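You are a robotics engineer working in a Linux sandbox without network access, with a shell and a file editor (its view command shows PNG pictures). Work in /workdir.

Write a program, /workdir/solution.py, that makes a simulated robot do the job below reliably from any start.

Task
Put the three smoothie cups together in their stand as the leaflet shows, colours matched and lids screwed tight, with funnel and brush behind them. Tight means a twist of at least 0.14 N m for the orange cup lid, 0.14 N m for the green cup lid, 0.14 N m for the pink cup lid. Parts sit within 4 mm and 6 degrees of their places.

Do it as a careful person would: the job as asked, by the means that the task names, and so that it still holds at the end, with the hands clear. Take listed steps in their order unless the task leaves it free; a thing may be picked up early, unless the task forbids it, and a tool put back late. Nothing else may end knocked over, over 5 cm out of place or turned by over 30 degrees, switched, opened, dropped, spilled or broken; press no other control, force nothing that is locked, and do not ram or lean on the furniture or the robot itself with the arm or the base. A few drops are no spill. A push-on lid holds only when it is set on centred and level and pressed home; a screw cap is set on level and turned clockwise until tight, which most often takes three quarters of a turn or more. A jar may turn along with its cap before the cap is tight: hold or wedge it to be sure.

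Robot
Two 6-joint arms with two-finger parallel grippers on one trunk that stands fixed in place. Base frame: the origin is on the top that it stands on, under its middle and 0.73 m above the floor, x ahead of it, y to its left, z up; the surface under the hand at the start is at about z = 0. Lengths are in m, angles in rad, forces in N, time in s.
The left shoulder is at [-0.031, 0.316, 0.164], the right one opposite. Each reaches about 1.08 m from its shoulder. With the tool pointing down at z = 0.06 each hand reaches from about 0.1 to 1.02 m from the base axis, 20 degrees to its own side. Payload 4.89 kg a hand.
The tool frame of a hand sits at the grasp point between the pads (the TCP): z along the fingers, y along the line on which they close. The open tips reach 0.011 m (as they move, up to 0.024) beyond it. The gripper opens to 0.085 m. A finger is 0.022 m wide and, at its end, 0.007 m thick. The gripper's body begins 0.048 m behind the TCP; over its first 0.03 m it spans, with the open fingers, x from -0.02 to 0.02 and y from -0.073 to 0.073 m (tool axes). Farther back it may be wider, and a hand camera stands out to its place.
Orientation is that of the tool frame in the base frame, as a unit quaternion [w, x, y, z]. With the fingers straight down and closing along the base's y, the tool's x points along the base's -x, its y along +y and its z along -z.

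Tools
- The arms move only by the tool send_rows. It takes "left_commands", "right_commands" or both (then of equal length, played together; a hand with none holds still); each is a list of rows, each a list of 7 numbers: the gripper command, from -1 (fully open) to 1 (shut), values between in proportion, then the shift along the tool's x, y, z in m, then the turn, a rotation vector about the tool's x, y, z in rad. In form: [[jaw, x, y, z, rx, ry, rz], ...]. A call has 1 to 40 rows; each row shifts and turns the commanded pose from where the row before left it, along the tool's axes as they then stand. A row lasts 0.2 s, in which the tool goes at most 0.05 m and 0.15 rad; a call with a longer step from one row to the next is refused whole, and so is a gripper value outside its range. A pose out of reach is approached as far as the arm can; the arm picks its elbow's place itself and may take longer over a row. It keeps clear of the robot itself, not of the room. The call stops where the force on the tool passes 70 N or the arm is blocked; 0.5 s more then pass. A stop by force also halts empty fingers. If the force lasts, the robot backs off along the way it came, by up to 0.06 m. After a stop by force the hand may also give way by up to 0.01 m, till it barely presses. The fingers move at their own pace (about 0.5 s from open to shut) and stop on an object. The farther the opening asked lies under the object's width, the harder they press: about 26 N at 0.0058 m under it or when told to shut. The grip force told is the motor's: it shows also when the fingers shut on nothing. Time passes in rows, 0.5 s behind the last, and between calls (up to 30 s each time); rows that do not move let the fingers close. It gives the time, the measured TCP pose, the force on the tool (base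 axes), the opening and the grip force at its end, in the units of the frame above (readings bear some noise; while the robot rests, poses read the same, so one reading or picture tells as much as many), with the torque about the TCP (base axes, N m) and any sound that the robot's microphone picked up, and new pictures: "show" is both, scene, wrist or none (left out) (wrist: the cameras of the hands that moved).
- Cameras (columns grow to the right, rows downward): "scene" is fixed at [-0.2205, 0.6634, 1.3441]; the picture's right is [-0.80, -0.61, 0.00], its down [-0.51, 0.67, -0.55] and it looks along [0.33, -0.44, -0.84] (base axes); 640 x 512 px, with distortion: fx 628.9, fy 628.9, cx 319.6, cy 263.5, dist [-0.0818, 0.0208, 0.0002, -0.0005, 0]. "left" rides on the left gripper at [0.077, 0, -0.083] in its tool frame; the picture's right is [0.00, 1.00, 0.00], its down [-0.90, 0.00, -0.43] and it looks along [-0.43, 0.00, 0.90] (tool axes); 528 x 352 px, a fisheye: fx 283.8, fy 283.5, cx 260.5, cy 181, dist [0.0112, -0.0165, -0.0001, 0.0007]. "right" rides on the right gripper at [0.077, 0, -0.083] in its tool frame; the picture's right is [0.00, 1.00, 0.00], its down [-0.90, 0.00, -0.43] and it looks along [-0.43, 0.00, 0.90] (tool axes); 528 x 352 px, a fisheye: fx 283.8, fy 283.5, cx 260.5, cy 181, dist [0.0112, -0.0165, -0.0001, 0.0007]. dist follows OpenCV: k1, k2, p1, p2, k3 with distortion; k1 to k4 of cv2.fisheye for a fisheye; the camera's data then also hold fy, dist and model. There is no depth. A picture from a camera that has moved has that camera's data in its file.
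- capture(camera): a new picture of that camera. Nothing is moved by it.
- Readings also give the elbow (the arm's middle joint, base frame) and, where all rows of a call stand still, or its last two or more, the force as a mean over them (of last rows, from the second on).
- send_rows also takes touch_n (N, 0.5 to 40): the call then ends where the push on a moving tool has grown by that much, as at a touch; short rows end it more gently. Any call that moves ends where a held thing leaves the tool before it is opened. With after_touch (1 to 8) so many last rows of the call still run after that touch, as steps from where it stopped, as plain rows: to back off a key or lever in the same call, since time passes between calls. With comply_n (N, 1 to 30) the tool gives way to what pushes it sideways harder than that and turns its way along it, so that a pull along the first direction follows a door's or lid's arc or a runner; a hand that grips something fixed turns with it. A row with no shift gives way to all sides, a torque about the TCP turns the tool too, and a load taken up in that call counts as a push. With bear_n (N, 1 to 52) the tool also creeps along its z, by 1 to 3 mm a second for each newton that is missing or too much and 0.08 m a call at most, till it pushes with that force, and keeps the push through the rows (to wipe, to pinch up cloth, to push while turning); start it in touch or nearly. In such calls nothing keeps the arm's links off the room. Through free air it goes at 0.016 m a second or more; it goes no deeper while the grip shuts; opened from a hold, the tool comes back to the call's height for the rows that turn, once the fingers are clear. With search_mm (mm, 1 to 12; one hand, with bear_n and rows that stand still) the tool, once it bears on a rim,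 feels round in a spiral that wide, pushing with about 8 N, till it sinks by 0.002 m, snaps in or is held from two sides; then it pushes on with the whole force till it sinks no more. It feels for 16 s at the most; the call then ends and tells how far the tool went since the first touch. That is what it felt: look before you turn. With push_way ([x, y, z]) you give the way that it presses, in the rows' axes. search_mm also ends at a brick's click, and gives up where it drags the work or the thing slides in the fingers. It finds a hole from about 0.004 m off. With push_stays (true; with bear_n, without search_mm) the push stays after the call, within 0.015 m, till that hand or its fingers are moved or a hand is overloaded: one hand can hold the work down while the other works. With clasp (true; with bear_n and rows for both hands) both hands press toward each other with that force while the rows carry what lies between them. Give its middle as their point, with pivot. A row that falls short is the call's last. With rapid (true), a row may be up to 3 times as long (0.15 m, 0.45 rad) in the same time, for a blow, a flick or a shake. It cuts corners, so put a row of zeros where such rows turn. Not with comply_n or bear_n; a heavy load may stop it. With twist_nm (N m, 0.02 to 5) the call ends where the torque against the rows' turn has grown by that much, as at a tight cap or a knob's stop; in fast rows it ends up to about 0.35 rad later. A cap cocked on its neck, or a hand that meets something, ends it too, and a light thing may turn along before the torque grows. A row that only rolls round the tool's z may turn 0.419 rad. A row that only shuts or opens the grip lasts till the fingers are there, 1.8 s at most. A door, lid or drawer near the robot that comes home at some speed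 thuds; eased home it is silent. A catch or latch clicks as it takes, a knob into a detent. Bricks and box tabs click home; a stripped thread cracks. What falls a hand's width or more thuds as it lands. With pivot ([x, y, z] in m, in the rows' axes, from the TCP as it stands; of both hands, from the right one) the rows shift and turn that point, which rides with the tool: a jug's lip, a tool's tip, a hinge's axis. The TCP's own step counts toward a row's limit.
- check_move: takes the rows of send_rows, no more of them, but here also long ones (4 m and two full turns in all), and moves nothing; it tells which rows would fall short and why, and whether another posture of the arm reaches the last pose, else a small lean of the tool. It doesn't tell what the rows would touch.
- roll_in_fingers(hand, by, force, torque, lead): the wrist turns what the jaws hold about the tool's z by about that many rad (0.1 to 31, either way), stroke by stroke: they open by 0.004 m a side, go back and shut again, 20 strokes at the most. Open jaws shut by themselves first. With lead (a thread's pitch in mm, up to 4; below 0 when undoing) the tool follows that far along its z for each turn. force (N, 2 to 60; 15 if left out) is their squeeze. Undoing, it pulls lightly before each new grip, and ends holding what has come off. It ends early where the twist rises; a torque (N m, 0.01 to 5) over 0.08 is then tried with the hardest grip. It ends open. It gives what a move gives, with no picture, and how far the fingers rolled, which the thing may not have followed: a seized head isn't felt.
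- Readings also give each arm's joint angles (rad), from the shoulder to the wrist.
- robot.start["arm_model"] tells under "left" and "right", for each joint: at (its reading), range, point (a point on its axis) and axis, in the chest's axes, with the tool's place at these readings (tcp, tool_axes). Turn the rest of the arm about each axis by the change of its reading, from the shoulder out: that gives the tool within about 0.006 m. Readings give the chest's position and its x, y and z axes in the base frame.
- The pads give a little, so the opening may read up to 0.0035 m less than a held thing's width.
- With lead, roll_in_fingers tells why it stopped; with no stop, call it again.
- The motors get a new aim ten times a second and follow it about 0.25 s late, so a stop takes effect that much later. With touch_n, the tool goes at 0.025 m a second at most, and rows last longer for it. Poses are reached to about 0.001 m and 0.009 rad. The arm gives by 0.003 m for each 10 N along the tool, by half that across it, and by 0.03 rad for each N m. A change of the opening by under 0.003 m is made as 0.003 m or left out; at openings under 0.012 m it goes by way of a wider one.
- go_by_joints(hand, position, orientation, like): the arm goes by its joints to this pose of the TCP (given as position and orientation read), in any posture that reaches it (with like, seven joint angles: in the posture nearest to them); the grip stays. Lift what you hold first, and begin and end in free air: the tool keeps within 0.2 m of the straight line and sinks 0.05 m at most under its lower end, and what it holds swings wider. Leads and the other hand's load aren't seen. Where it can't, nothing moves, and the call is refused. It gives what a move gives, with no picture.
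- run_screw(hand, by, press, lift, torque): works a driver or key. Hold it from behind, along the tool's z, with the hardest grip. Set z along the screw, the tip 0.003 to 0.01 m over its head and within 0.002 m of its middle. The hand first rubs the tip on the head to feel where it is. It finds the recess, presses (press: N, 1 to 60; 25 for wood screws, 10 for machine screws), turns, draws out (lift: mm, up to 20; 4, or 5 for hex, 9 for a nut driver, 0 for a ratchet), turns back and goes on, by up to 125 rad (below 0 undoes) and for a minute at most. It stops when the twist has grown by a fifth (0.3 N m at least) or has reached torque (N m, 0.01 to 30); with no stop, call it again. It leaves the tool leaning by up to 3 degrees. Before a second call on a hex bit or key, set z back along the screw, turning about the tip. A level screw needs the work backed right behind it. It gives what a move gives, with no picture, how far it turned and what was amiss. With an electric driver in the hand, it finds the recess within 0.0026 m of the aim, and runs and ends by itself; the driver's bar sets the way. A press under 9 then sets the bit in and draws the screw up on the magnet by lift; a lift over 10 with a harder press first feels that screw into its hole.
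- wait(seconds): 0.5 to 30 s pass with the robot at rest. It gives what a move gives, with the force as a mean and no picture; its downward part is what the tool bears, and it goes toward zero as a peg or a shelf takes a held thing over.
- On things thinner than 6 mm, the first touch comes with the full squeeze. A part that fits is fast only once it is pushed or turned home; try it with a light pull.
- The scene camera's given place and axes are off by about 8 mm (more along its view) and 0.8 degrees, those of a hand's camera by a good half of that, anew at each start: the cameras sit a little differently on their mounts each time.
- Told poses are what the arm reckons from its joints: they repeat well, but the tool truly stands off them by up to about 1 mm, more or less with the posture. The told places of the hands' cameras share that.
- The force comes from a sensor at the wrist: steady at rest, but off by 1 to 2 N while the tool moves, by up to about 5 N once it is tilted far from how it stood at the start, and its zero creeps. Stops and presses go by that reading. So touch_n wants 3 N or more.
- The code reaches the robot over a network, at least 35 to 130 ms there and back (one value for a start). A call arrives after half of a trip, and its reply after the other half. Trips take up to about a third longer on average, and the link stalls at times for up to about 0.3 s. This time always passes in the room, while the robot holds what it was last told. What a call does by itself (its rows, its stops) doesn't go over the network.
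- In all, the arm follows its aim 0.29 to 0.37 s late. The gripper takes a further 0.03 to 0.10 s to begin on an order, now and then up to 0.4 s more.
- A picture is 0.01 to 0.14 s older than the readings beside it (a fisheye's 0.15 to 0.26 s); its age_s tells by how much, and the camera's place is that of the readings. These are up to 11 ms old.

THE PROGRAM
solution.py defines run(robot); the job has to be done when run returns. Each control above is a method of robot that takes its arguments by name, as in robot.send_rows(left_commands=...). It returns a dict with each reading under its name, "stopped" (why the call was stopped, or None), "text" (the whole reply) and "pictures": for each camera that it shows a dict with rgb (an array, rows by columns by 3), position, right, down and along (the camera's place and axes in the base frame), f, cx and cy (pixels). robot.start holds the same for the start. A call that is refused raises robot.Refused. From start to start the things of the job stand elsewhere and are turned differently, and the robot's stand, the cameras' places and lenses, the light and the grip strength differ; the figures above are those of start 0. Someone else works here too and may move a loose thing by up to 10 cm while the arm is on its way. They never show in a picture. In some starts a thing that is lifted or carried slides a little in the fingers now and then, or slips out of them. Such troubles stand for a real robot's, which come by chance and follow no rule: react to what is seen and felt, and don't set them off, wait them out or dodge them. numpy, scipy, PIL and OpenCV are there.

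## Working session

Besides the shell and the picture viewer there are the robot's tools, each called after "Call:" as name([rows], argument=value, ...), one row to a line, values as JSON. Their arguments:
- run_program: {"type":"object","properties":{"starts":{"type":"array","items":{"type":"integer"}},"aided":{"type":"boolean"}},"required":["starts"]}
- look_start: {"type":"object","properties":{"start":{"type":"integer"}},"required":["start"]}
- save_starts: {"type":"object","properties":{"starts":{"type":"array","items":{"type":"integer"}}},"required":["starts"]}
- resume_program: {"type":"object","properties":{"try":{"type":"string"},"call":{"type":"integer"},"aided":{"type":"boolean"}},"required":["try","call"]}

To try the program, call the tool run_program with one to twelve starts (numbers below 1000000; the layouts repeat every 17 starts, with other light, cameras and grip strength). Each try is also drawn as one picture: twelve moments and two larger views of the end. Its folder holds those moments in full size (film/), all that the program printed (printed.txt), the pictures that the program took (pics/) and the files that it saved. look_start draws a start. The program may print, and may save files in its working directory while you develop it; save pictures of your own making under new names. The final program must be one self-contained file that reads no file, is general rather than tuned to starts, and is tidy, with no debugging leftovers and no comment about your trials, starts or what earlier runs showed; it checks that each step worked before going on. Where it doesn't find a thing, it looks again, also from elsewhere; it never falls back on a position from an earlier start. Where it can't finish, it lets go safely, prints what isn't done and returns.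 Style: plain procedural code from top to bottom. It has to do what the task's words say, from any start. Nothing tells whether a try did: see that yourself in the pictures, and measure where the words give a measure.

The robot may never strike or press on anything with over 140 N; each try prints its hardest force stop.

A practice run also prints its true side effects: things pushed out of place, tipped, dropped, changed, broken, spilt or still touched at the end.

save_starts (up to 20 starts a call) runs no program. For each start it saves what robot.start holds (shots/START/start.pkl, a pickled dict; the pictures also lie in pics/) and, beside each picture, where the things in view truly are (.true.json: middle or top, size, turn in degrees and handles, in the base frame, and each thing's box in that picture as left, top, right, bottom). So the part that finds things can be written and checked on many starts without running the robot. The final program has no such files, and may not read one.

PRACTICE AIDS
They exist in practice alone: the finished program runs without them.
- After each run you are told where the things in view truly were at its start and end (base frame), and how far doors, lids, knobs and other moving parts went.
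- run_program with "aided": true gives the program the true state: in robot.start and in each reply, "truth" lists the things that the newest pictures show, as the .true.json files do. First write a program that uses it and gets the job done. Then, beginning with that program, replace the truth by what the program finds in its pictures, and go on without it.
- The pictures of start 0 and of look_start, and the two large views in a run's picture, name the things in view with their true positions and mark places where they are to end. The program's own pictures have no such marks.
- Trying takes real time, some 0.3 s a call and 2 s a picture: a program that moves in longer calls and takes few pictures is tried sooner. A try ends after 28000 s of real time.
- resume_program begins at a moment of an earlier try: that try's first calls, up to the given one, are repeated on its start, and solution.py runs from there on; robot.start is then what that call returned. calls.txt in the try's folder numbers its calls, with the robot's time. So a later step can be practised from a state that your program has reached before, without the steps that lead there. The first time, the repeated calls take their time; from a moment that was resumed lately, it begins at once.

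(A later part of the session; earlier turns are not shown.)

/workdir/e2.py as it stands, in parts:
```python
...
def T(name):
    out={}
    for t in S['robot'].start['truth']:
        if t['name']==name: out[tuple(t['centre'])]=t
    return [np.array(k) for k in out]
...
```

```bash
cd /workdir; grep -n "err mm" runs/003_start0/printed.txt | head -24; head -2 runs/003_start0/printed.txt | cut -c1-400; cat > vis0.py <<'E'
import numpy as np, cv2, pickle
from scipy.spatial.transform import Rotation as Rot
from scipy.optimize import least_squares
from scipy.ndimage import map_coordinates
def cam_of(pic,d=np.zeros(6)):
    A=np.column_stack([pic['right'],pic['down'],pic['along']]); u,_,vt=np.linalg.svd(A); A=u@vt
    return np.array(pic['position'])+A@d[:3], A@Rot.from_rotvec(d[3:6]).as_matrix()
def proj(pic,P,d=np.zeros(6)):
    c,A=cam_of(pic,d); q=(P-c)@A
    r=np.hypot(q[...,0],q[...,1])+1e-12; th=np.arctan2(r,q[...,2]); k=pic['dist']
    td=th*(1+k[0]*th**2+k[1]*th**4+k[2]*th**6+k[3]*th**8)
    return np.stack([pic['f']*td*q[...,0]/r+pic['cx'],pic['fy']*td*q[...,1]/r+pic['cy']],-1)
def ray(pic,uv,d=np.zeros(6)):
    c,A=cam_of(pic,d); uv=np.asarray(uv,float)
    x=(uv[...,0]-pic['cx'])/pic['f']; y=(uv[...,1]-pic['cy'])/pic['fy']; td=np.hypot(x,y)+1e-12; th=td.copy(); k=pic['dist']
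    for _ in range(8): th=td/(1+k[0]*th**2+k[1]*th**4+k[2]*th**6+k[3]*th**8)
    return c,np.stack([np.sin(th)*x/td,np.sin(th)*y/td,np.cos(th)],-1)@A.T
def onplane(pic,uv,z,d=np.zeros(6)):
    c,v=ray(pic,uv,d); return c+v*((z-c[2])/v[...,2])[...,None]
def circ(x,y,z,r,n=72):
    a=np.linspace(0,2*np.pi,n,endpoint=False); return np.stack([x+r*np.cos(a),y+r*np.sin(a),z+0*a],-1)
def rect(pic,x,y,z,half,res,d=np.zeros(6)):
    g=np.arange(-half,half,res); X,Y=np.meshgrid(x-g,y-g,indexing='ij')
    uv=proj(pic,np.stack([X,Y,z+0*X],-1),d).astype(np.float32)
    return cv2.remap(pic['rgb'],uv[...,0],uv[...,1],cv2.INTER_CUBIC)
def save(fn,rgb): cv2.imwrite(fn,np.ascontiguousarray(rgb[...,::-1]))
def grid(ims,cols):
    h=max(i.shape[0] for i in ims); w=max(i.shape[1] for i in ims); rows=(len(ims)+cols-1)//cols
    M=np.zeros((rows*h,cols*w,3),np.uint8)
    for k,i in enumerate(ims): M[k//cols*h:k//cols*h+i.shape[0],k%cols*w:k%cols*w+i.shape[1]]=i
    return M
E
python3 - <<'E'
from vis0 import *
L=pickle.load(open('runs/003_start0/log.pkl','rb'))
ims=[]
for i,l in enumerate(L):
    im=l['pic']['rgb'].copy(); cv2.putText(im,f"{i} {l['hand']}",(5,20),0,0.7,(255,255,0),2); ims.append(cv2.resize(im,None,fx=0.62,fy=0.62,interpolation=cv2.INTER_AREA))
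save('tmp/a.png',grid(ims,6))
for l in L[:3]+L[-3:]:
    c,A=cam_of(l['pic']); print((c-l['p'])@l['R'], (l['R'].T@A).round(4).tolist())
E
```

```text
2:move right [ 0.45 -0.4   0.33] err mm [ 0.2 -0.6  0.4] rot 0.0028 F [-0.1, -0.1, 0.1] stop None t 1.1
3:move left [0.36 0.1  0.3 ] err mm [-0.4  0.3  0. ] rot 0.004 F [-0.7, 0.0, -0.7] stop None t 2.7
4:move left [0.281 0.099 0.25 ] err mm [ 0.6 -0.1 -0.3] rot 0.002 F [-0.1, 0.0, -0.5] stop None t 4.0
5:move left [0.2843 0.1037 0.22  ] err mm [-0.6  0.2  0.5] rot 0.0047 F [0.1, 0.6, -0.3] stop None t 8.1
6:move left [0.2756 0.104  0.2   ] err mm [2.4 1.4 2.2] rot 0.1437 F [0.3, 0.4, 0.4] stop None t 11.6
7:move left [0.2907 0.1232 0.14  ] err mm [-0.3 -0.5  0.4] rot 0.0002 F [0.3, -0.7, 0.0] stop None t 15.2
8:move left [0.3142 0.099  0.12  ] err mm [-0.   0.4  0.2] rot 0.0045 F [-0.6, 1.0, -0.2] stop None t 19.1
9:move left [0.2907 0.0748 0.14  ] err mm [-0.1 -0.2 -0.3] rot 0.004 F [-0.1, 0.2, -0.6] stop None t 23.0
10:move left [0.2834 0.0944 0.22  ] err mm [0.2 0.9 0.7] rot 0.0047 F [-0.6, 0.5, -0.8] stop None t 25.5
11:move left [0.36 0.1  0.25] err mm [0.7 0.  0.7] rot 0.0 F [-1.3, 1.0, -1.1] stop None t 30.0
12:move left [0.2691 0.099  0.1   ] err mm [-0.3 -0.4 -0.2] rot 0.0039 F [-0.5, 1.7, -0.2] stop None t 31.7
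13:move left [0.2634 0.0849 0.1   ] err mm [-0.2  0.   0. ] rot 0.0096 F [-1.7, 1.1, -0.9] stop None t 34.6
14:move left [0.2634 0.1131 0.1   ] err mm [0.5 0.3 0.1] rot 0.0059 F [-0.5, 0.5, -0.3] stop None t 38.2
15:move left [0.33 0.2  0.25] err mm [-1.  -0.7  0.5] rot 0.0049 F [-0.4, 0.3, -1.0] stop None t 41.3
16:move left [0.4447 0.416  0.2   ] err mm [ 0.7  0.4 -0.5] rot 0.0063 F [-0.8, -0.2, -0.8] stop None t 43.5
17:move left [0.4221 0.4558 0.17  ] err mm [ 0.6  0.2 -0.1] rot 0.0078 F [0.0, -0.6, -1.1] stop None t 47.3
18:move left [0.4221 0.3762 0.17  ] err mm [ 0.1 -0.5 -0.5] rot 0.0057 F [0.1, 1.5, -0.5] stop None t 53.0
19:move left [0.3805 0.3881 0.17  ] err mm [0.1 0.2 0.8] rot 0.0055 F [0.6, 0.4, 0.0] stop None t 56.5
20:move left [0.4  0.35 0.25] err mm [-0.2  0.1 -0.3] rot 0.0066 F [0.1, 0.3, -0.4] stop None t 61.2
21:move left [0.2856 0.315  0.16  ] err mm [0.5 0.5 0.5] rot 0.0072 F [-0.2, 0.6, 0.7] stop None t 62.7
22:move left [0.2646 0.346  0.15  ] err mm [-0.3 -0.5 -0.1] rot 0.004 F [-0.5, -0.5, -0.8] stop None t 66.6
23:move left [0.2646 0.284  0.15  ] err mm [ 0.2 -0.2  0.4] rot 0.0041 F [-0.5, 0.3, -0.4] stop None t 72.3
24:move left [0.2323 0.2933 0.15  ] err mm [ 0.1  0.1 -0.6] rot 0.0038 F [-0.4, 0.3, -0.4] stop None t 75.8
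25:move left [0.4  0.35 0.25] err mm [ 0.2  0.  -0.3] rot 0.0023 F [-0.4, 0.0, -0.3] stop None t 80.4
<class 'list'> [{'name': 'smoothie cup stand', 'centre': [0.284, 0.099, 0.026], 'size': [0.27, 0.152, 0.051], 'yaw': -87.0, 'tilt': 0, 'foot_top_z': [0.0, 0.051]}]
move right [ 0.45 -0.4   0.33] err mm [ 0.2 -0.6  0.4] rot 0.0028 F [-0.1, -0.1, 0.1] stop None t 1.1
[ 0.0773 -0.0007 -0.0832] [[-0.0009, -0.9029, -0.4298], [1.0, -0.001, -0.0001], [-0.0003, -0.4298, 0.9029]]
[ 0.07788151  0.00038521 -0.08342621] [[-0.0003, -0.9025, -0.4308], [1.0, -0.0005, 0.0004], [-0.0006, -0.4308, 0.9025]]
[ 0.07699233  0.00105751 -0.08324447] [[-0.0013, -0.9028, -0.43], [1.0, -0.0016, 0.0002], [-0.0009, -0.43, 0.9028]]
[ 0.07616596 -0.00048506 -0.08314686] [[-0.0011, -0.9028, -0.43], [1.0, -0.001, -0.0004], [-0.0001, -0.43, 0.9028]]
[ 0.07616596 -0.00048506 -0.08314686] [[-0.0011, -0.9028, -0.43], [1.0, -0.001, -0.0004], [-0.0001, -0.43, 0.9028]]
[ 0.07616596 -0.00048506 -0.08314686] [[-0.0011, -0.9028, -0.4301], [1.0, -0.001, -0.0004], [-0.0001, -0.4301, 0.9028]]
```

View /workdir/tmp/a.png

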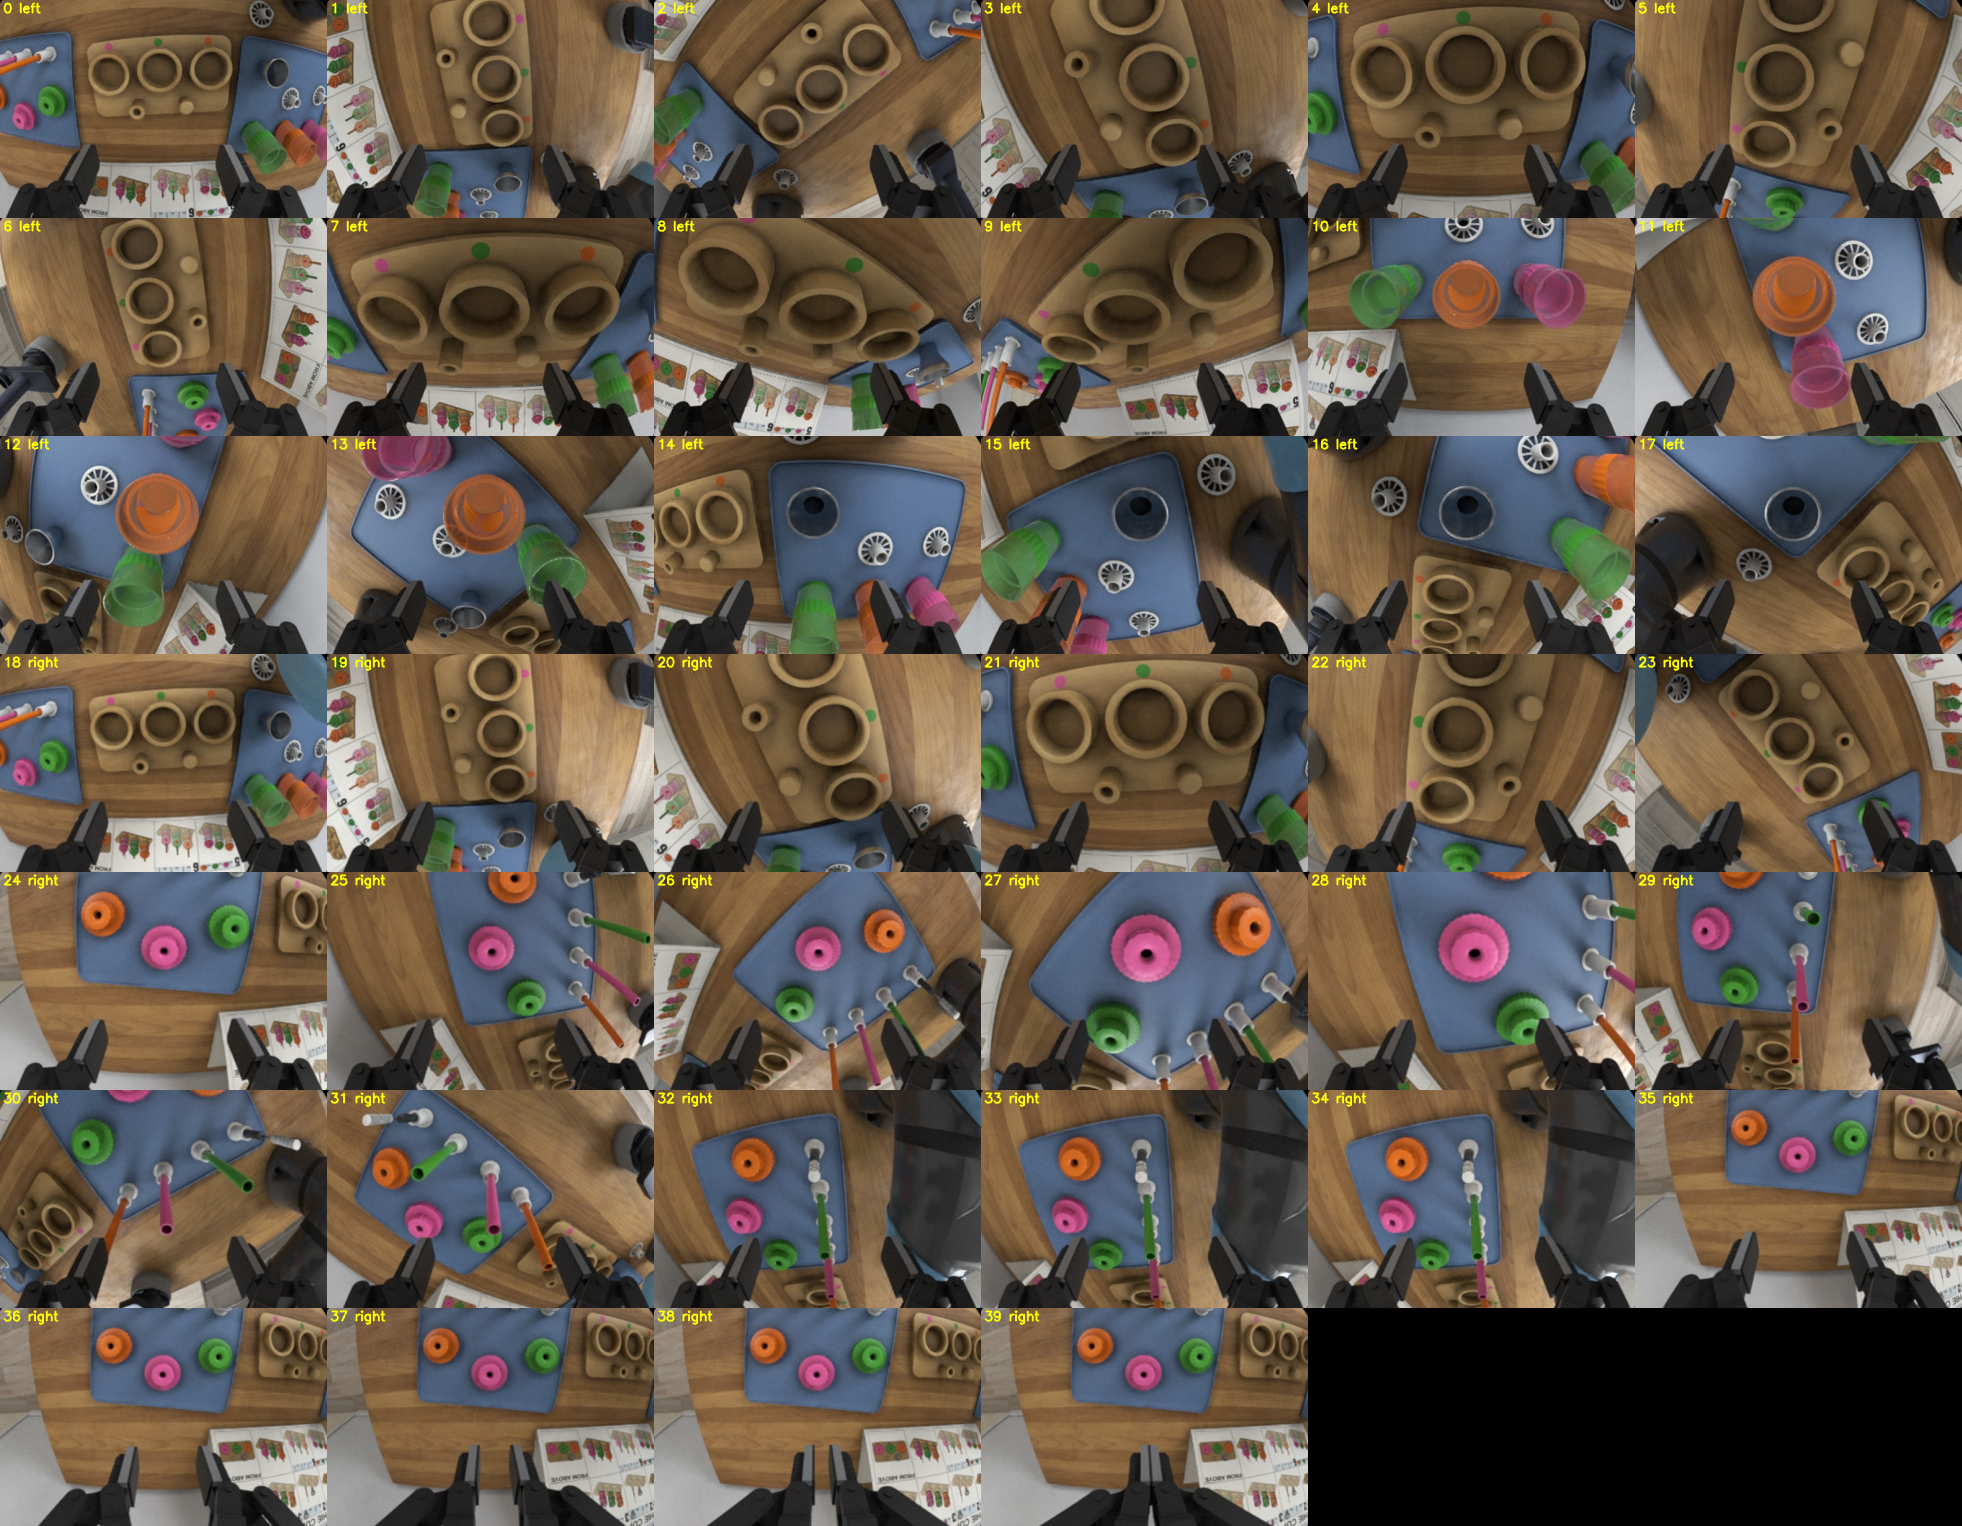

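```bash
cd /workdir; python3 - <<'E'
from vis0 import *
L=pickle.load(open('runs/003_start0/log.pkl','rb'))
for l in L[:35:2]:
    c,A=cam_of(l['pic']); print(l['hand'],l['p'],((c-l['p']-l['R']@[0.077,0,-0.083])*1000).round(2))
ims=[rect(L[i]['pic'],0.284,0.099,z,0.15,0.0005) for z in (0.012,0.036) for i in (0,4,3)]
save('tmp/a.png',grid(ims,3))
E
```

```text
left [0.2816 0.0988 0.2498] [-0.3 -0.7  0.2]
left [0.278  0.1054 0.2021] [-0.67 -0.81  0.25]
left [0.3144 0.0996 0.1203] [-0.13 -0.81  0.19]
left [0.2836 0.0951 0.2205] [-0.55 -1.08  0.51]
left [0.2633 0.0849 0.1001] [-0.44 -0.68  0.67]
left [0.4453 0.416  0.1996] [-0.43 -0.81  0.29]
left [0.4221 0.3758 0.1695] [-0.63 -0.9   0.59]
left [0.2862 0.3154 0.1604] [-0.27 -0.99  0.71]
left [0.2648 0.2838 0.1504] [-0.31 -0.91  0.37]
right [0.2824 0.0992 0.2501] [ 0.76 -0.21 -0.21]
right [0.291  0.1229 0.1395] [ 0.75 -0.24  0.12]
right [0.291  0.0752 0.1396] [ 0.55 -0.48  0.35]
right [ 0.3755 -0.2509  0.2213] [ 0.86 -0.54  0.16]
right [ 0.3653 -0.2471  0.22  ] [ 0.52 -0.37  0.17]
right [ 0.3778 -0.2207  0.1195] [ 0.65 -0.5   0.  ]
right [ 0.2178 -0.2007  0.2103] [ 0.43 -0.52 -0.24]
right [ 0.2066 -0.3057  0.2181] [ 0.73 -0.65 -0.35]
right [ 0.2057 -0.3064  0.218 ] [ 0.86 -0.55 -0.05]
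```

View /workdir/tmp/a.png

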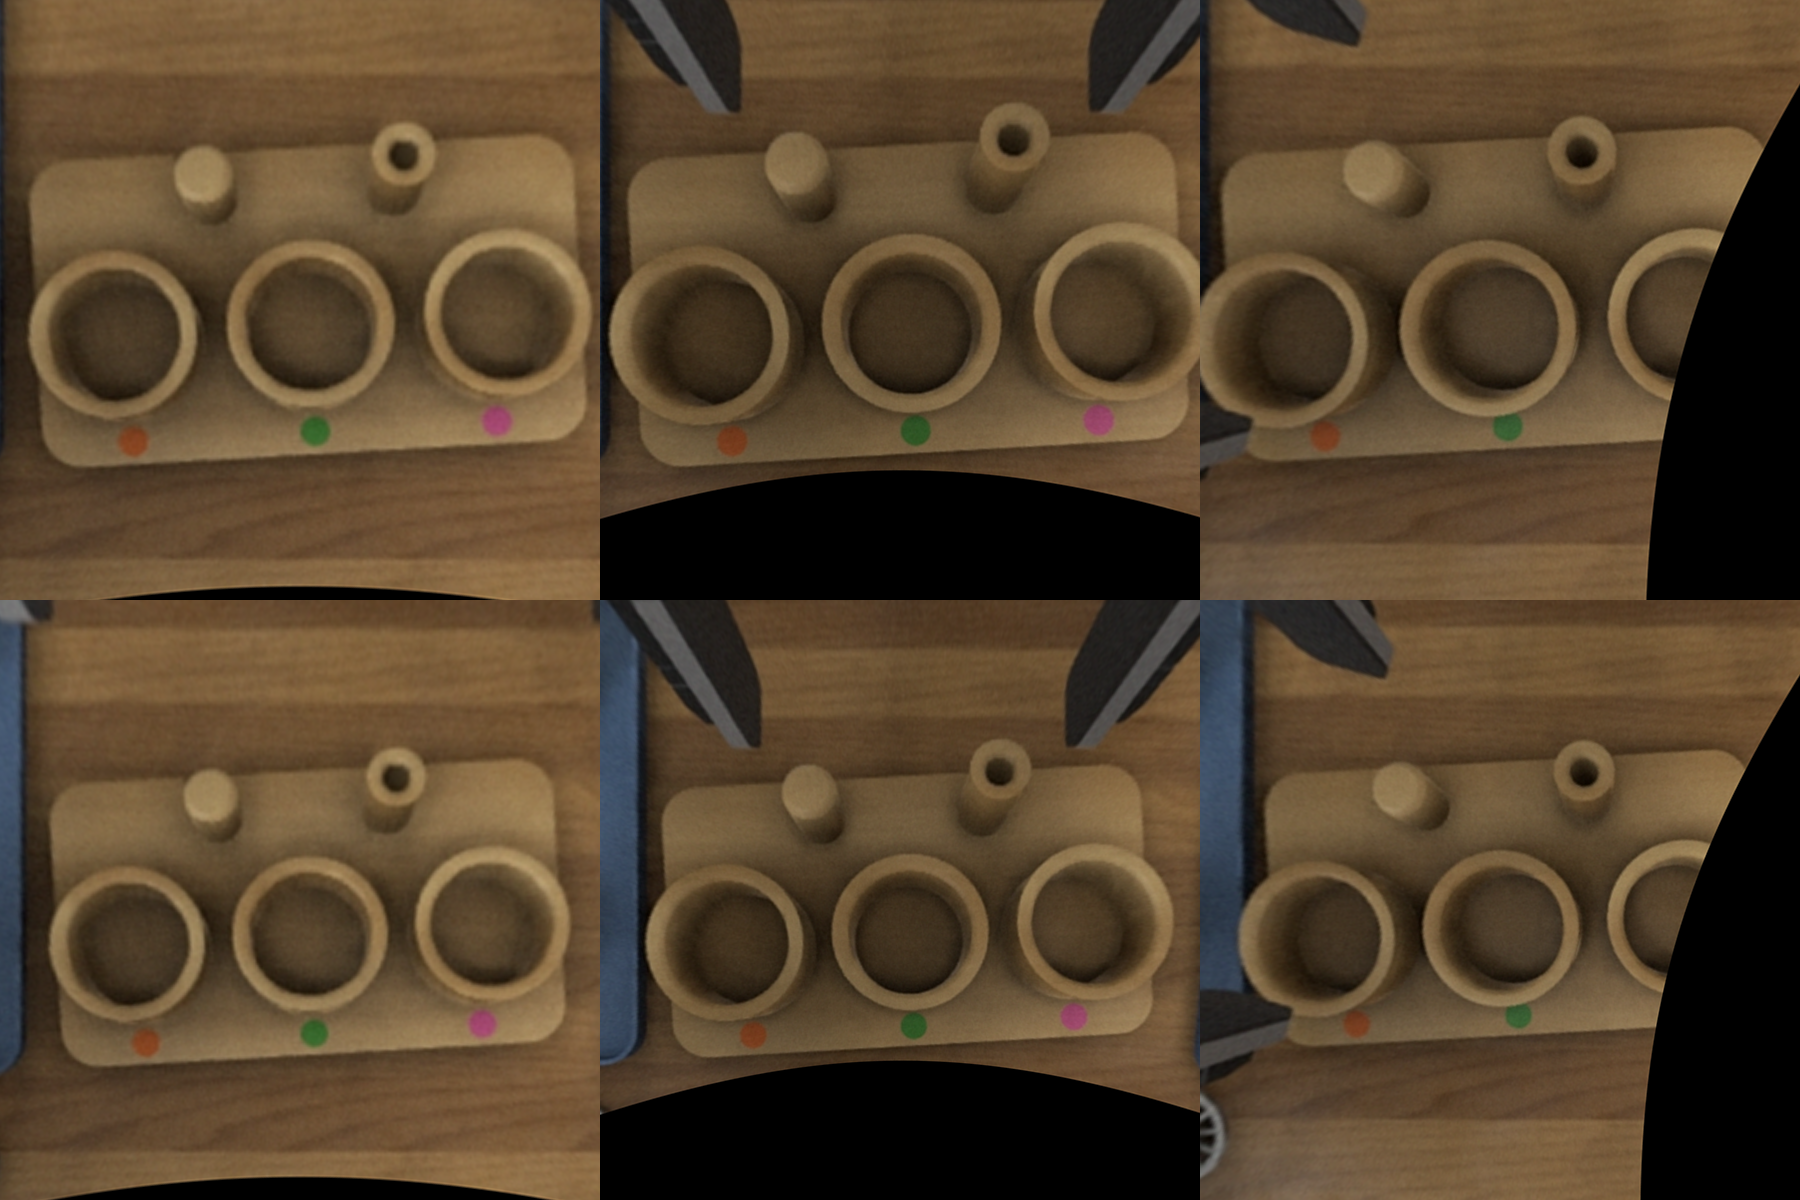

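```bash
cd /workdir; cat >> vis0.py <<'E'
def feat(pic):
    if 'F' not in pic:
        f=cv2.GaussianBlur(pic['rgb'].astype(np.float32),(0,0),0.6)
        pic['F']=f
    return pic['F']
def edges(pic,P,Pn,T,d,span,pol=0):
    """P points, Pn outward displaced, T tangent displaced"""
    uv=proj(pic,P,d); t=proj(pic,T,d)-uv; t/=np.linalg.norm(t,axis=1)[:,None]+1e-12
    n=np.stack([t[:,1],-t[:,0]],1); n*=np.sign(np.sum(n*(proj(pic,Pn,d)-uv),1))[:,None]
    s=np.arange(-span-1,span+1.01,0.25)
    q=uv[:,None]+s[None,:,None]*n[:,None]
    F=feat(pic); prof=0
    for o in (-1,0,1):
        qq=(q+o*t[:,None]).astype(np.float32)
        prof=prof+cv2.remap(F,qq[...,0],qq[...,1],cv2.INTER_CUBIC)/3
    g=prof[:,4:]-prof[:,:-4]; s=s[2:-2]
    if pol==0: g=np.linalg.norm(g,axis=2)/1.73
    else: g=pol*g.mean(2)
    k=np.argmax(g[:,1:-1],1)+1; i=np.arange(len(k))
    a,b,c=g[i,k-1],g[i,k],g[i,k+1]
    ok=(b>a)&(b>=c)&(b>3)&(uv[:,0]>span+2)&(uv[:,0]<526-span)&(uv[:,1]>span+2)&(uv[:,1]<350-span)
    off=s[k]+0.25*0.5*(a-c)/np.minimum(a-2*b+c,-1e-6)
    return uv+off[:,None]*n,n,ok,b
def draw(pic,circles,d,scale=3):
    im=cv2.resize(pic['rgb'],None,fx=scale,fy=scale,interpolation=cv2.INTER_CUBIC)
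    for c in circles:
        for u,v in proj(pic,circ(*c,n=48),d):
            cv2.circle(im,(int(round(((u+.5)*scale-.5)*16)),int(round(((v+.5)*scale-.5)*16))),12,(255,255,0),-1,cv2.LINE_AA,4)
    return im
def bundle(views,model,x0,spans,ncam,prior=None,verbose=True):
    """views: (pic,camindex); model(x)-> list of (x,y,z,r,pol,n); params = x + 6*ncam"""
    p=np.array(x0,float)
    nx=len(p)-6*ncam
    for span in spans:
        obs=[]
        cs=model(p[:nx])
        for pic,ci in views:
            d=p[nx+6*ci:nx+6*ci+6]; o=[]
            for (x,y,z,r,pol,n) in cs:
                P=circ(x,y,z,r,n); T=P+np.cross([0,0,1],P-[x,y,z])*0.01
                o.append(edges(pic,P,circ(x,y,z,r*1.01,n),T,d,span,pol))
            obs.append([np.concatenate(a) for a in zip(*o)])
        def res(p):
            P=np.concatenate([circ(*c[:4],c[5]) for c in model(p[:nx])]); out=[]
            for (pic,ci),(uv,n,ok,b) in zip(views,obs):
                out.append(np.sum((proj(pic,P[ok],p[nx+6*ci:nx+6*ci+6])-uv[ok])*n[ok],1))
            if prior: out.append(prior(p))
            return np.concatenate(out)
        r=least_squares(res,p,loss='cauchy',f_scale=max(0.3,span*0.2),x_scale=0.001,max_nfev=15); p=r.x
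        if verbose: print(span,len(r.fun),np.median(abs(r.fun)).round(3))
    return p
E
cat > tmp/geo1.py <<'E'
import sys; sys.path.insert(0,'.')
from vis0 import *
np.set_printoptions(suppress=True,linewidth=200)
def model(p):
    x,y,a,sp,rv,rz,ro,ri,dv,dz,dr,pu,pv,pz,pr,su,sv,sz,so,si,ox,oy=p
    ex=np.array([np.cos(a),np.sin(a)]); ey=np.array([-np.sin(a),np.cos(a)])
    w=lambda u,v:tuple(np.array([x,y])+u*ey+v*ex)
    cs=[]
    for u in (-sp,0,sp):
        cs+=[(*w(u,rv),rz,ro,-1,60),(*w(u,rv),rz,ri,1,48),(*w(u,dv),dz,dr,0,24)]
    cs+=[(*w(pu,pv),pz,pr,-1,24),(*w(su,sv),sz,so,-1,24),(*w(su,sv),sz,si,1,16)]
    return cs
out={}
for s,(x,y,a) in ((0,(0.284,0.099,3)),(8,(0.316,0.088,-11))):
  L=pickle.load(open(f'runs/003_start{s}/log.pkl','rb'))
  for mode in ('told','tcp'):
   for h in ('left','right'):
    V=[]
    for l in L:
        if l['tag']=='stand' and l['hand']==h:
            pic=dict(l['pic'])
            if mode=='tcp':
                c,A=cam_of(pic); M=np.array([[0,-0.9028,-0.43],[1,0,0],[0,-0.43,0.9028]])
                pic['position']=l['p']+A@M.T@[0.077,0,-0.083]
            V.append((pic,0))
    x0=np.array([x,y,np.radians(a),0.09,-0.017,0.038,0.0385,0.031,-0.066,0.012,0.007,0.044,0.047,0.04,0.013,-0.043,0.047,0.051,0.014,0.0065,0,0]+[0]*6)
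    def prior(p): return np.concatenate([(p[[4,20,21]]-x0[[4,20,21]])*1e5,(p[3:20]-x0[3:20])*100])
    p=bundle(V,model,x0,[8,6,4,3,2,1.5,1.5],1,prior,False)
    p=bundle(V,model,p,[1.5],1,prior)
    print(s,mode,h,(p*1000).round(1)); out[s,mode,h]=p
    if s==0 and h=='left' and mode=='told': save('tmp/a.png',grid([draw(V[i][0],[c[:4] for c in model(p[:-6])],p[-6:],1.8) for i in (0,3,4,7)],2))
pickle.dump(out,open('tmp/geo1.pkl','wb'))
E
python3 tmp/geo1.py
```

```text
1.5 3998 0.244
0 told left [283.6  98.5  59.6  89.9 -17.   40.9  37.9  30.3 -64.9  15.5   7.2  44.9  53.   42.1  13.1 -44.9  52.9  51.1  13.9   6.4   0.    0.    3.2  -1.9  -0.2  -7.    0.9  -3.1]
1.5 2491 0.234
0 told right [284.8  98.8  56.   89.7 -17.   39.4  38.   30.1 -64.8  14.4   7.1  44.8  52.9  40.6  13.2 -44.9  52.9  49.3  13.9   6.4   0.    0.   -4.6  -3.    4.5  -6.6   3.7   4.9]
1.5 3999 0.229
0 tcp left [284.1  99.4  58.9  89.7 -17.   40.8  37.8  30.2 -64.9  15.5   7.2  44.8  52.8  42.1  13.1 -44.8  52.8  50.9  13.8   6.4   0.   -0.    3.1  -1.4   0.1  -5.9   1.2  -2.4]
1.5 2492 0.244
0 tcp right [284.1  99.2  54.   89.9 -17.   37.1  38.   30.2 -64.8  12.    7.2  45.   53.   38.3  13.2 -44.9  53.   47.   14.    6.4  -0.    0.   -4.6  -3.9   6.2  -6.6   3.4   6.8]
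1.5 3874 0.271
8 told left [ 315.4   88.4 -185.3   90.2  -17.    41.2   38.1   30.2  -65.1   15.6    7.3   45.    53.2   42.3   13.2  -45.1   53.1   51.1   14.     6.4   -0.    -0.     0.1   -3.6   10.4   -0.8    7.6   -7.2]
1.5 2430 0.201
8 told right [ 315.2   88.  -184.2   89.9  -17.    39.7   37.9   30.2  -64.9   14.5    7.3   44.9   53.1   41.1   13.1  -45.    53.    49.7   13.9    6.5   -0.    -0.    -5.8    1.6    4.6  -10.9   10.5    3.2]
1.5 3884 0.251
8 tcp left [ 315.1   87.9 -184.9   90.1  -17.    41.    38.    30.2  -65.1   15.4    7.3   45.    53.1   42.1   13.2  -45.1   53.    50.9   13.9    6.4   -0.    -0.     0.3   -3.5   10.7   -1.     7.2   -7.6]
1.5 2429 0.224
8 tcp right [ 315.6   87.6 -178.7   90.   -17.    59.1   38.    30.2  -65.    34.     7.3   44.9   53.1   60.7   13.1  -45.    53.1   69.2   13.9    6.5    0.    -0.    -5.9   10.3  -13.2   -9.9   12.5   -1.9]
```

View /workdir/tmp/a.png

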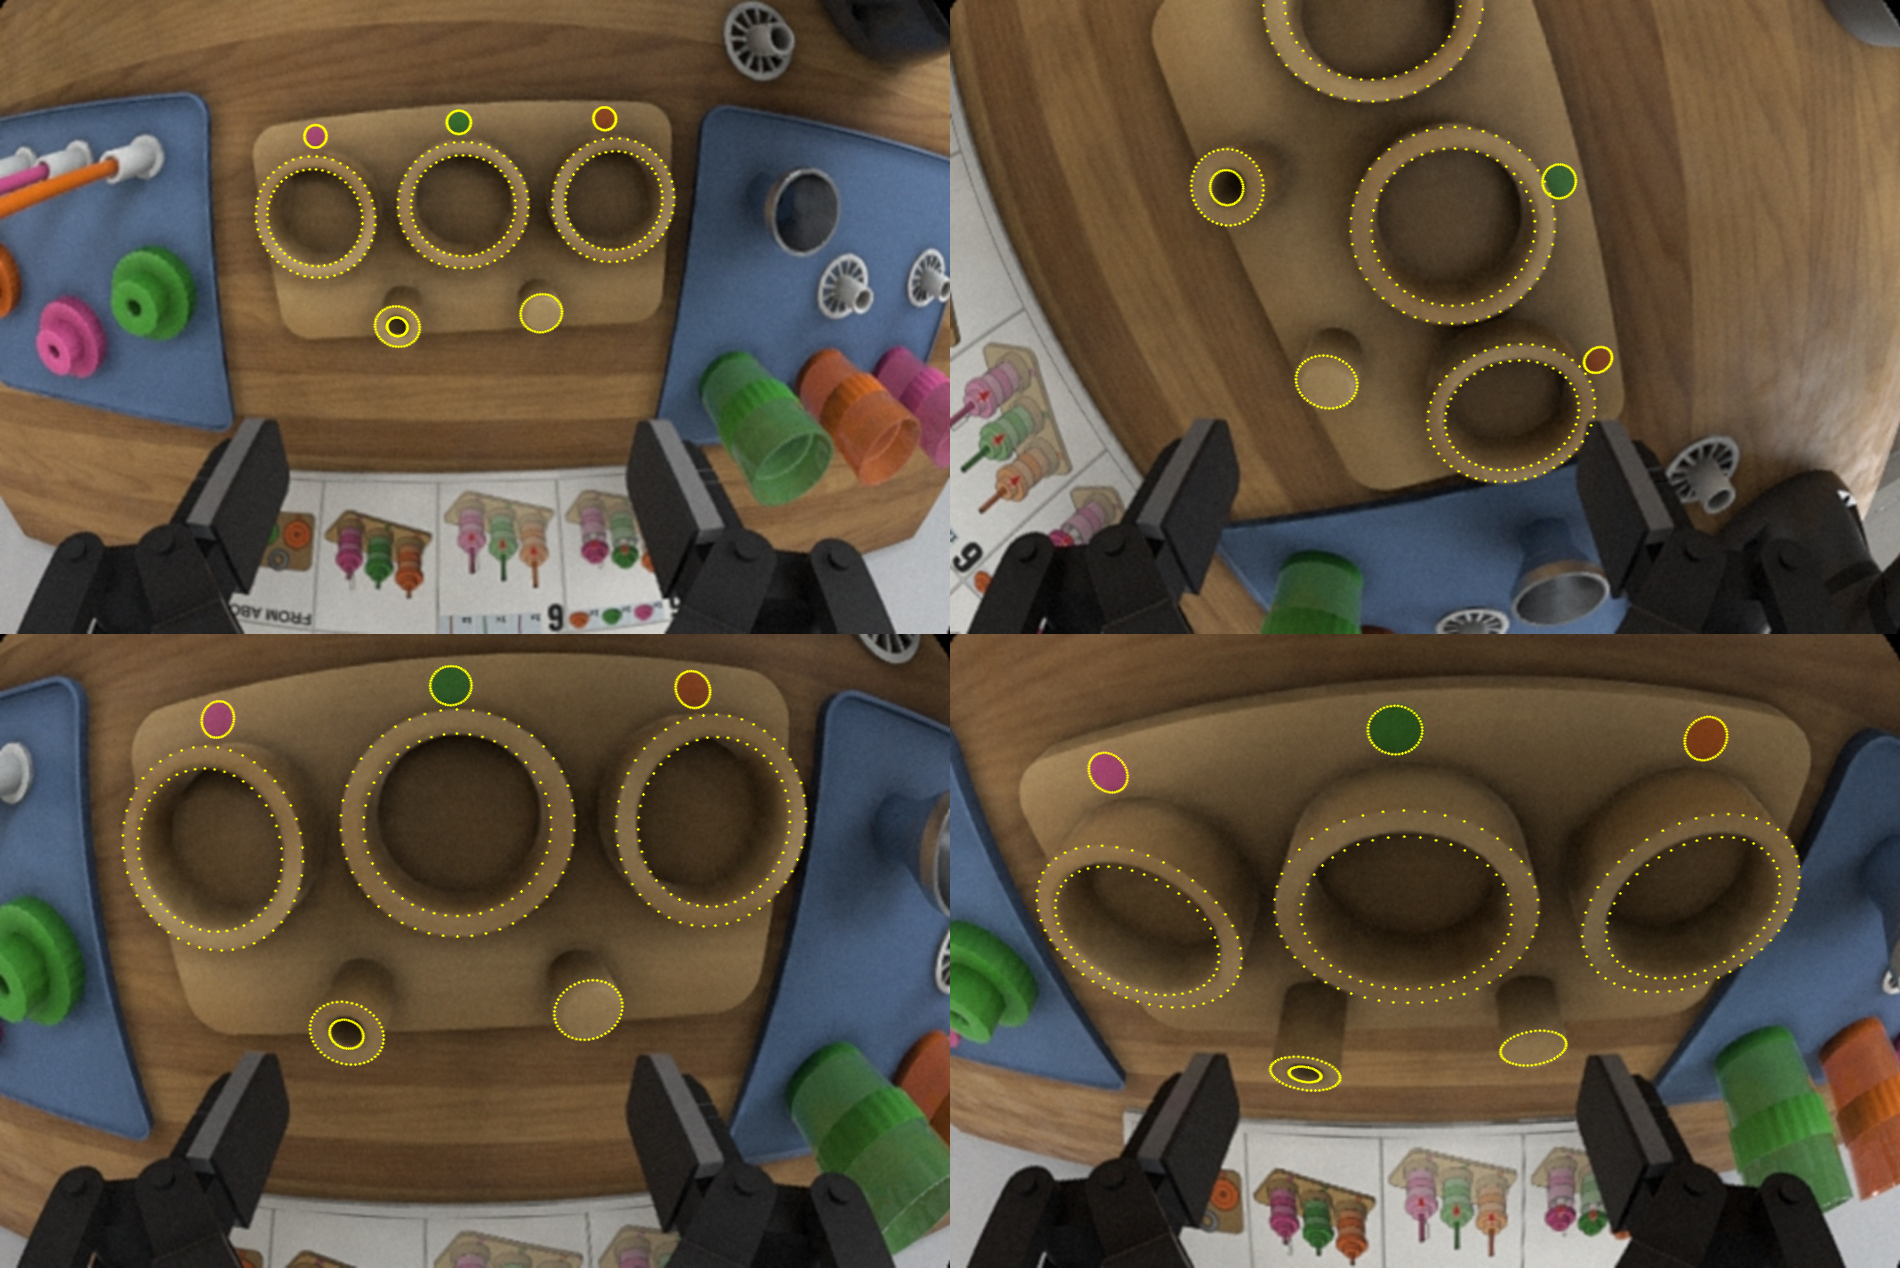

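```bash
cd /workdir; cat >> vis0.py <<'E'
MOUNT=np.array([[0,-0.9028,-0.43],[1,0,0],[0,-0.43,0.9028]]); u_,_,v_=np.linalg.svd(MOUNT); MOUNT=u_@v_
def tcp_pic(l):
    pic=dict(l['pic']); c,A=cam_of(pic); pic['position']=l['p']+A@MOUNT.T@[0.077,0,-0.083]; pic['Rt']=A@MOUNT.T; return pic
def stand_model(p):
    x,y,a=p[:3]
    ex=np.array([np.cos(a),np.sin(a)]); ey=np.array([-np.sin(a),np.cos(a)])
    w=lambda u,v:tuple(np.array([x,y])+u*ey+v*ex)
    cs=[]
    for u in (-.09,0,.09):
        cs+=[(*w(u,-.017),.041,.038,-1,60),(*w(u,-.017),.041,.0302,1,48),(*w(u,-.065),.0154,.0072,0,24)]
    return cs+[(*w(.045,.053),.042,.0131,-1,24),(*w(-.045,.053),.051,.014,-1,24),(*w(-.045,.053),.051,.0064,1,16)]
E
cat > tmp/geo2.py <<'E'
import sys; sys.path.insert(0,'.')
from vis0 import *
np.set_printoptions(suppress=True,linewidth=200)
out={}
for s,(x,y,a) in ((0,(0.284,0.099,3)),(8,(0.316,0.088,-11))):
  L=pickle.load(open(f'runs/003_start{s}/log.pkl','rb'))
  for h in ('left','right'):
    V=[(tcp_pic(l),0) for l in L if l['tag']=='stand' and l['hand']==h]
    p=bundle(V,stand_model,[x,y,np.radians(a)]+[0]*6,[10,8,6,4,3,2,1.5,1.5],1,None,False)
    print(s,h,(p*1000).round(1)); out[s,h]=p
    for sub in ([0,1,-1],[0,3,-1],[1,4,5]):
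        q=bundle([V[i] for i in sub],stand_model,p,[2,1.5,1.5],1,None,False); print('    ',sub,((q-p)*1000).round(1))
pickle.dump(out,open('tmp/cal.pkl','wb'))
E
python3 tmp/geo2.py
cat > tmp/side.py <<'E'
import sys; sys.path.insert(0,'.')
from vis0 import *
def side(pic,x,y,z0,z1,half,d,res=0.0002):
    c,A=cam_of(pic,d); v=np.array([x,y])-c[:2]; v/=np.linalg.norm(v); t=np.array([v[1],-v[0]])
    zz=np.arange(z1,z0,-res); ss=np.arange(-half,half,res); Z,S=np.meshgrid(zz,ss,indexing='ij')
    uv=proj(pic,np.stack([x+S*t[0],y+S*t[1],Z],-1),d).astype(np.float32)
    im=cv2.remap(pic['rgb'],uv[...,0],uv[...,1],cv2.INTER_CUBIC)
    for z in np.arange(0,z1,0.01):
        r=int(round((z1-z)/res)); cv2.line(im,(0,r),(15,r),(255,255,0),1); cv2.putText(im,f'{z*1000:.0f}',(16,r+4),0,0.4,(255,255,0),1)
    for s_ in np.arange(-0.04,0.041,0.01):
        c_=int(round((s_+half)/res)); cv2.line(im,(c_,0),(c_,12),(255,255,0),1)
    return im
E
cat > e3.py <<'E'
exec(open.__name__ and '')
E
python3 - <<'E'
import sys; sys.path.insert(0,'tmp')
from side import *
cal=pickle.load(open('tmp/cal.pkl','rb'))
L=pickle.load(open('runs/003_start0/log.pkl','rb')); P=[tcp_pic(l) for l in L]
dl=cal[0,'left'][3:]; dr=cal[0,'right'][3:]
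ims=[rect(P[11],0.411,0.416,0.12,0.045,0.0002,dl),rect(P[15],0.256,0.315,0.059,0.045,0.0002,dl),rect(P[11],0.324,0.411,0.037,0.045,0.0002,dl),rect(P[27],0.369,-0.251,0.043,0.045,0.0002,dr),
 side(P[7],0.411,0.316,-0.02,0.14,0.045,dl),side(P[8],0.256,0.315,-0.02,0.14,0.045,dl),side(P[31],0.204,-0.34,-0.0,0.17,0.045,dr),side(P[30],0.204,-0.34,-0.0,0.17,0.045,dr)]
save('tmp/a.png',np.vstack([grid(ims[:4],4),grid(ims[4:],4)]))
E
```

```text
0 left [284.1  99.4  59.    3.1  -1.3  -0.6  -6.1   1.2  -2.6]
     [0, 1, -1] [-0.1  0.1 -3.7  0.2 -0.2 -0.1 -0.6 -1.   3. ]
     [0, 3, -1] [-0.1 -0.  -3.   0.1 -0.1  0.  -0.2 -0.9  2.5]
     [1, 4, 5] [ -0.1  -0.1  15.3  -0.7   0.4  -0.2   2.1   5.4 -14.3]
0 right [284.1  99.2  53.1  -4.5  -2.2   2.5  -6.6   3.    7.5]
     [0, 1, -1] [ -0.1   0.2  59.5  -4.    0.9  -0.    2.   24.5 -53.7]
     [0, 3, -1] [ 0.1 -0.1  9.5 -0.2  0.1  0.  -0.5  2.6 -8.5]
     [1, 4, 5] [  0.1   0.1 -18.    0.6  -0.2  -0.2  -0.3  -5.6  17. ]
8 left [ 315.1   87.9 -184.4    0.3   -3.5   10.7   -0.9    7.5   -8.2]
     [0, 1, -1] [-0.1  0.1 -1.2 -0.4 -0.1 -0.1 -0.6  1.4  1.9]
     [0, 3, -1] [ 0.2  0.1 -3.  -0.   0.   0.1 -1.2 -0.1  3.2]
     [1, 4, 5] [ 0.1 -0.  -7.   0.9  0.3  0.1  1.5 -5.3  5.5]
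8 right [ 315.6   87.6 -177.    -6.     2.5    3.2   -9.9   12.9   -3.6]
     [0, 1, -1] [ -0.1   0.  -16.3   1.1   0.1  -0.1   0.6  -6.9  14.5]
     [0, 3, -1] [-0.1 -0.  -3.2  0.1 -0.6 -0.3 -2.3 -1.3  2.6]
     [1, 4, 5] [-0.   0.   2.2 -0.5  0.5  0.1  2.3  2.5 -2. ]
```

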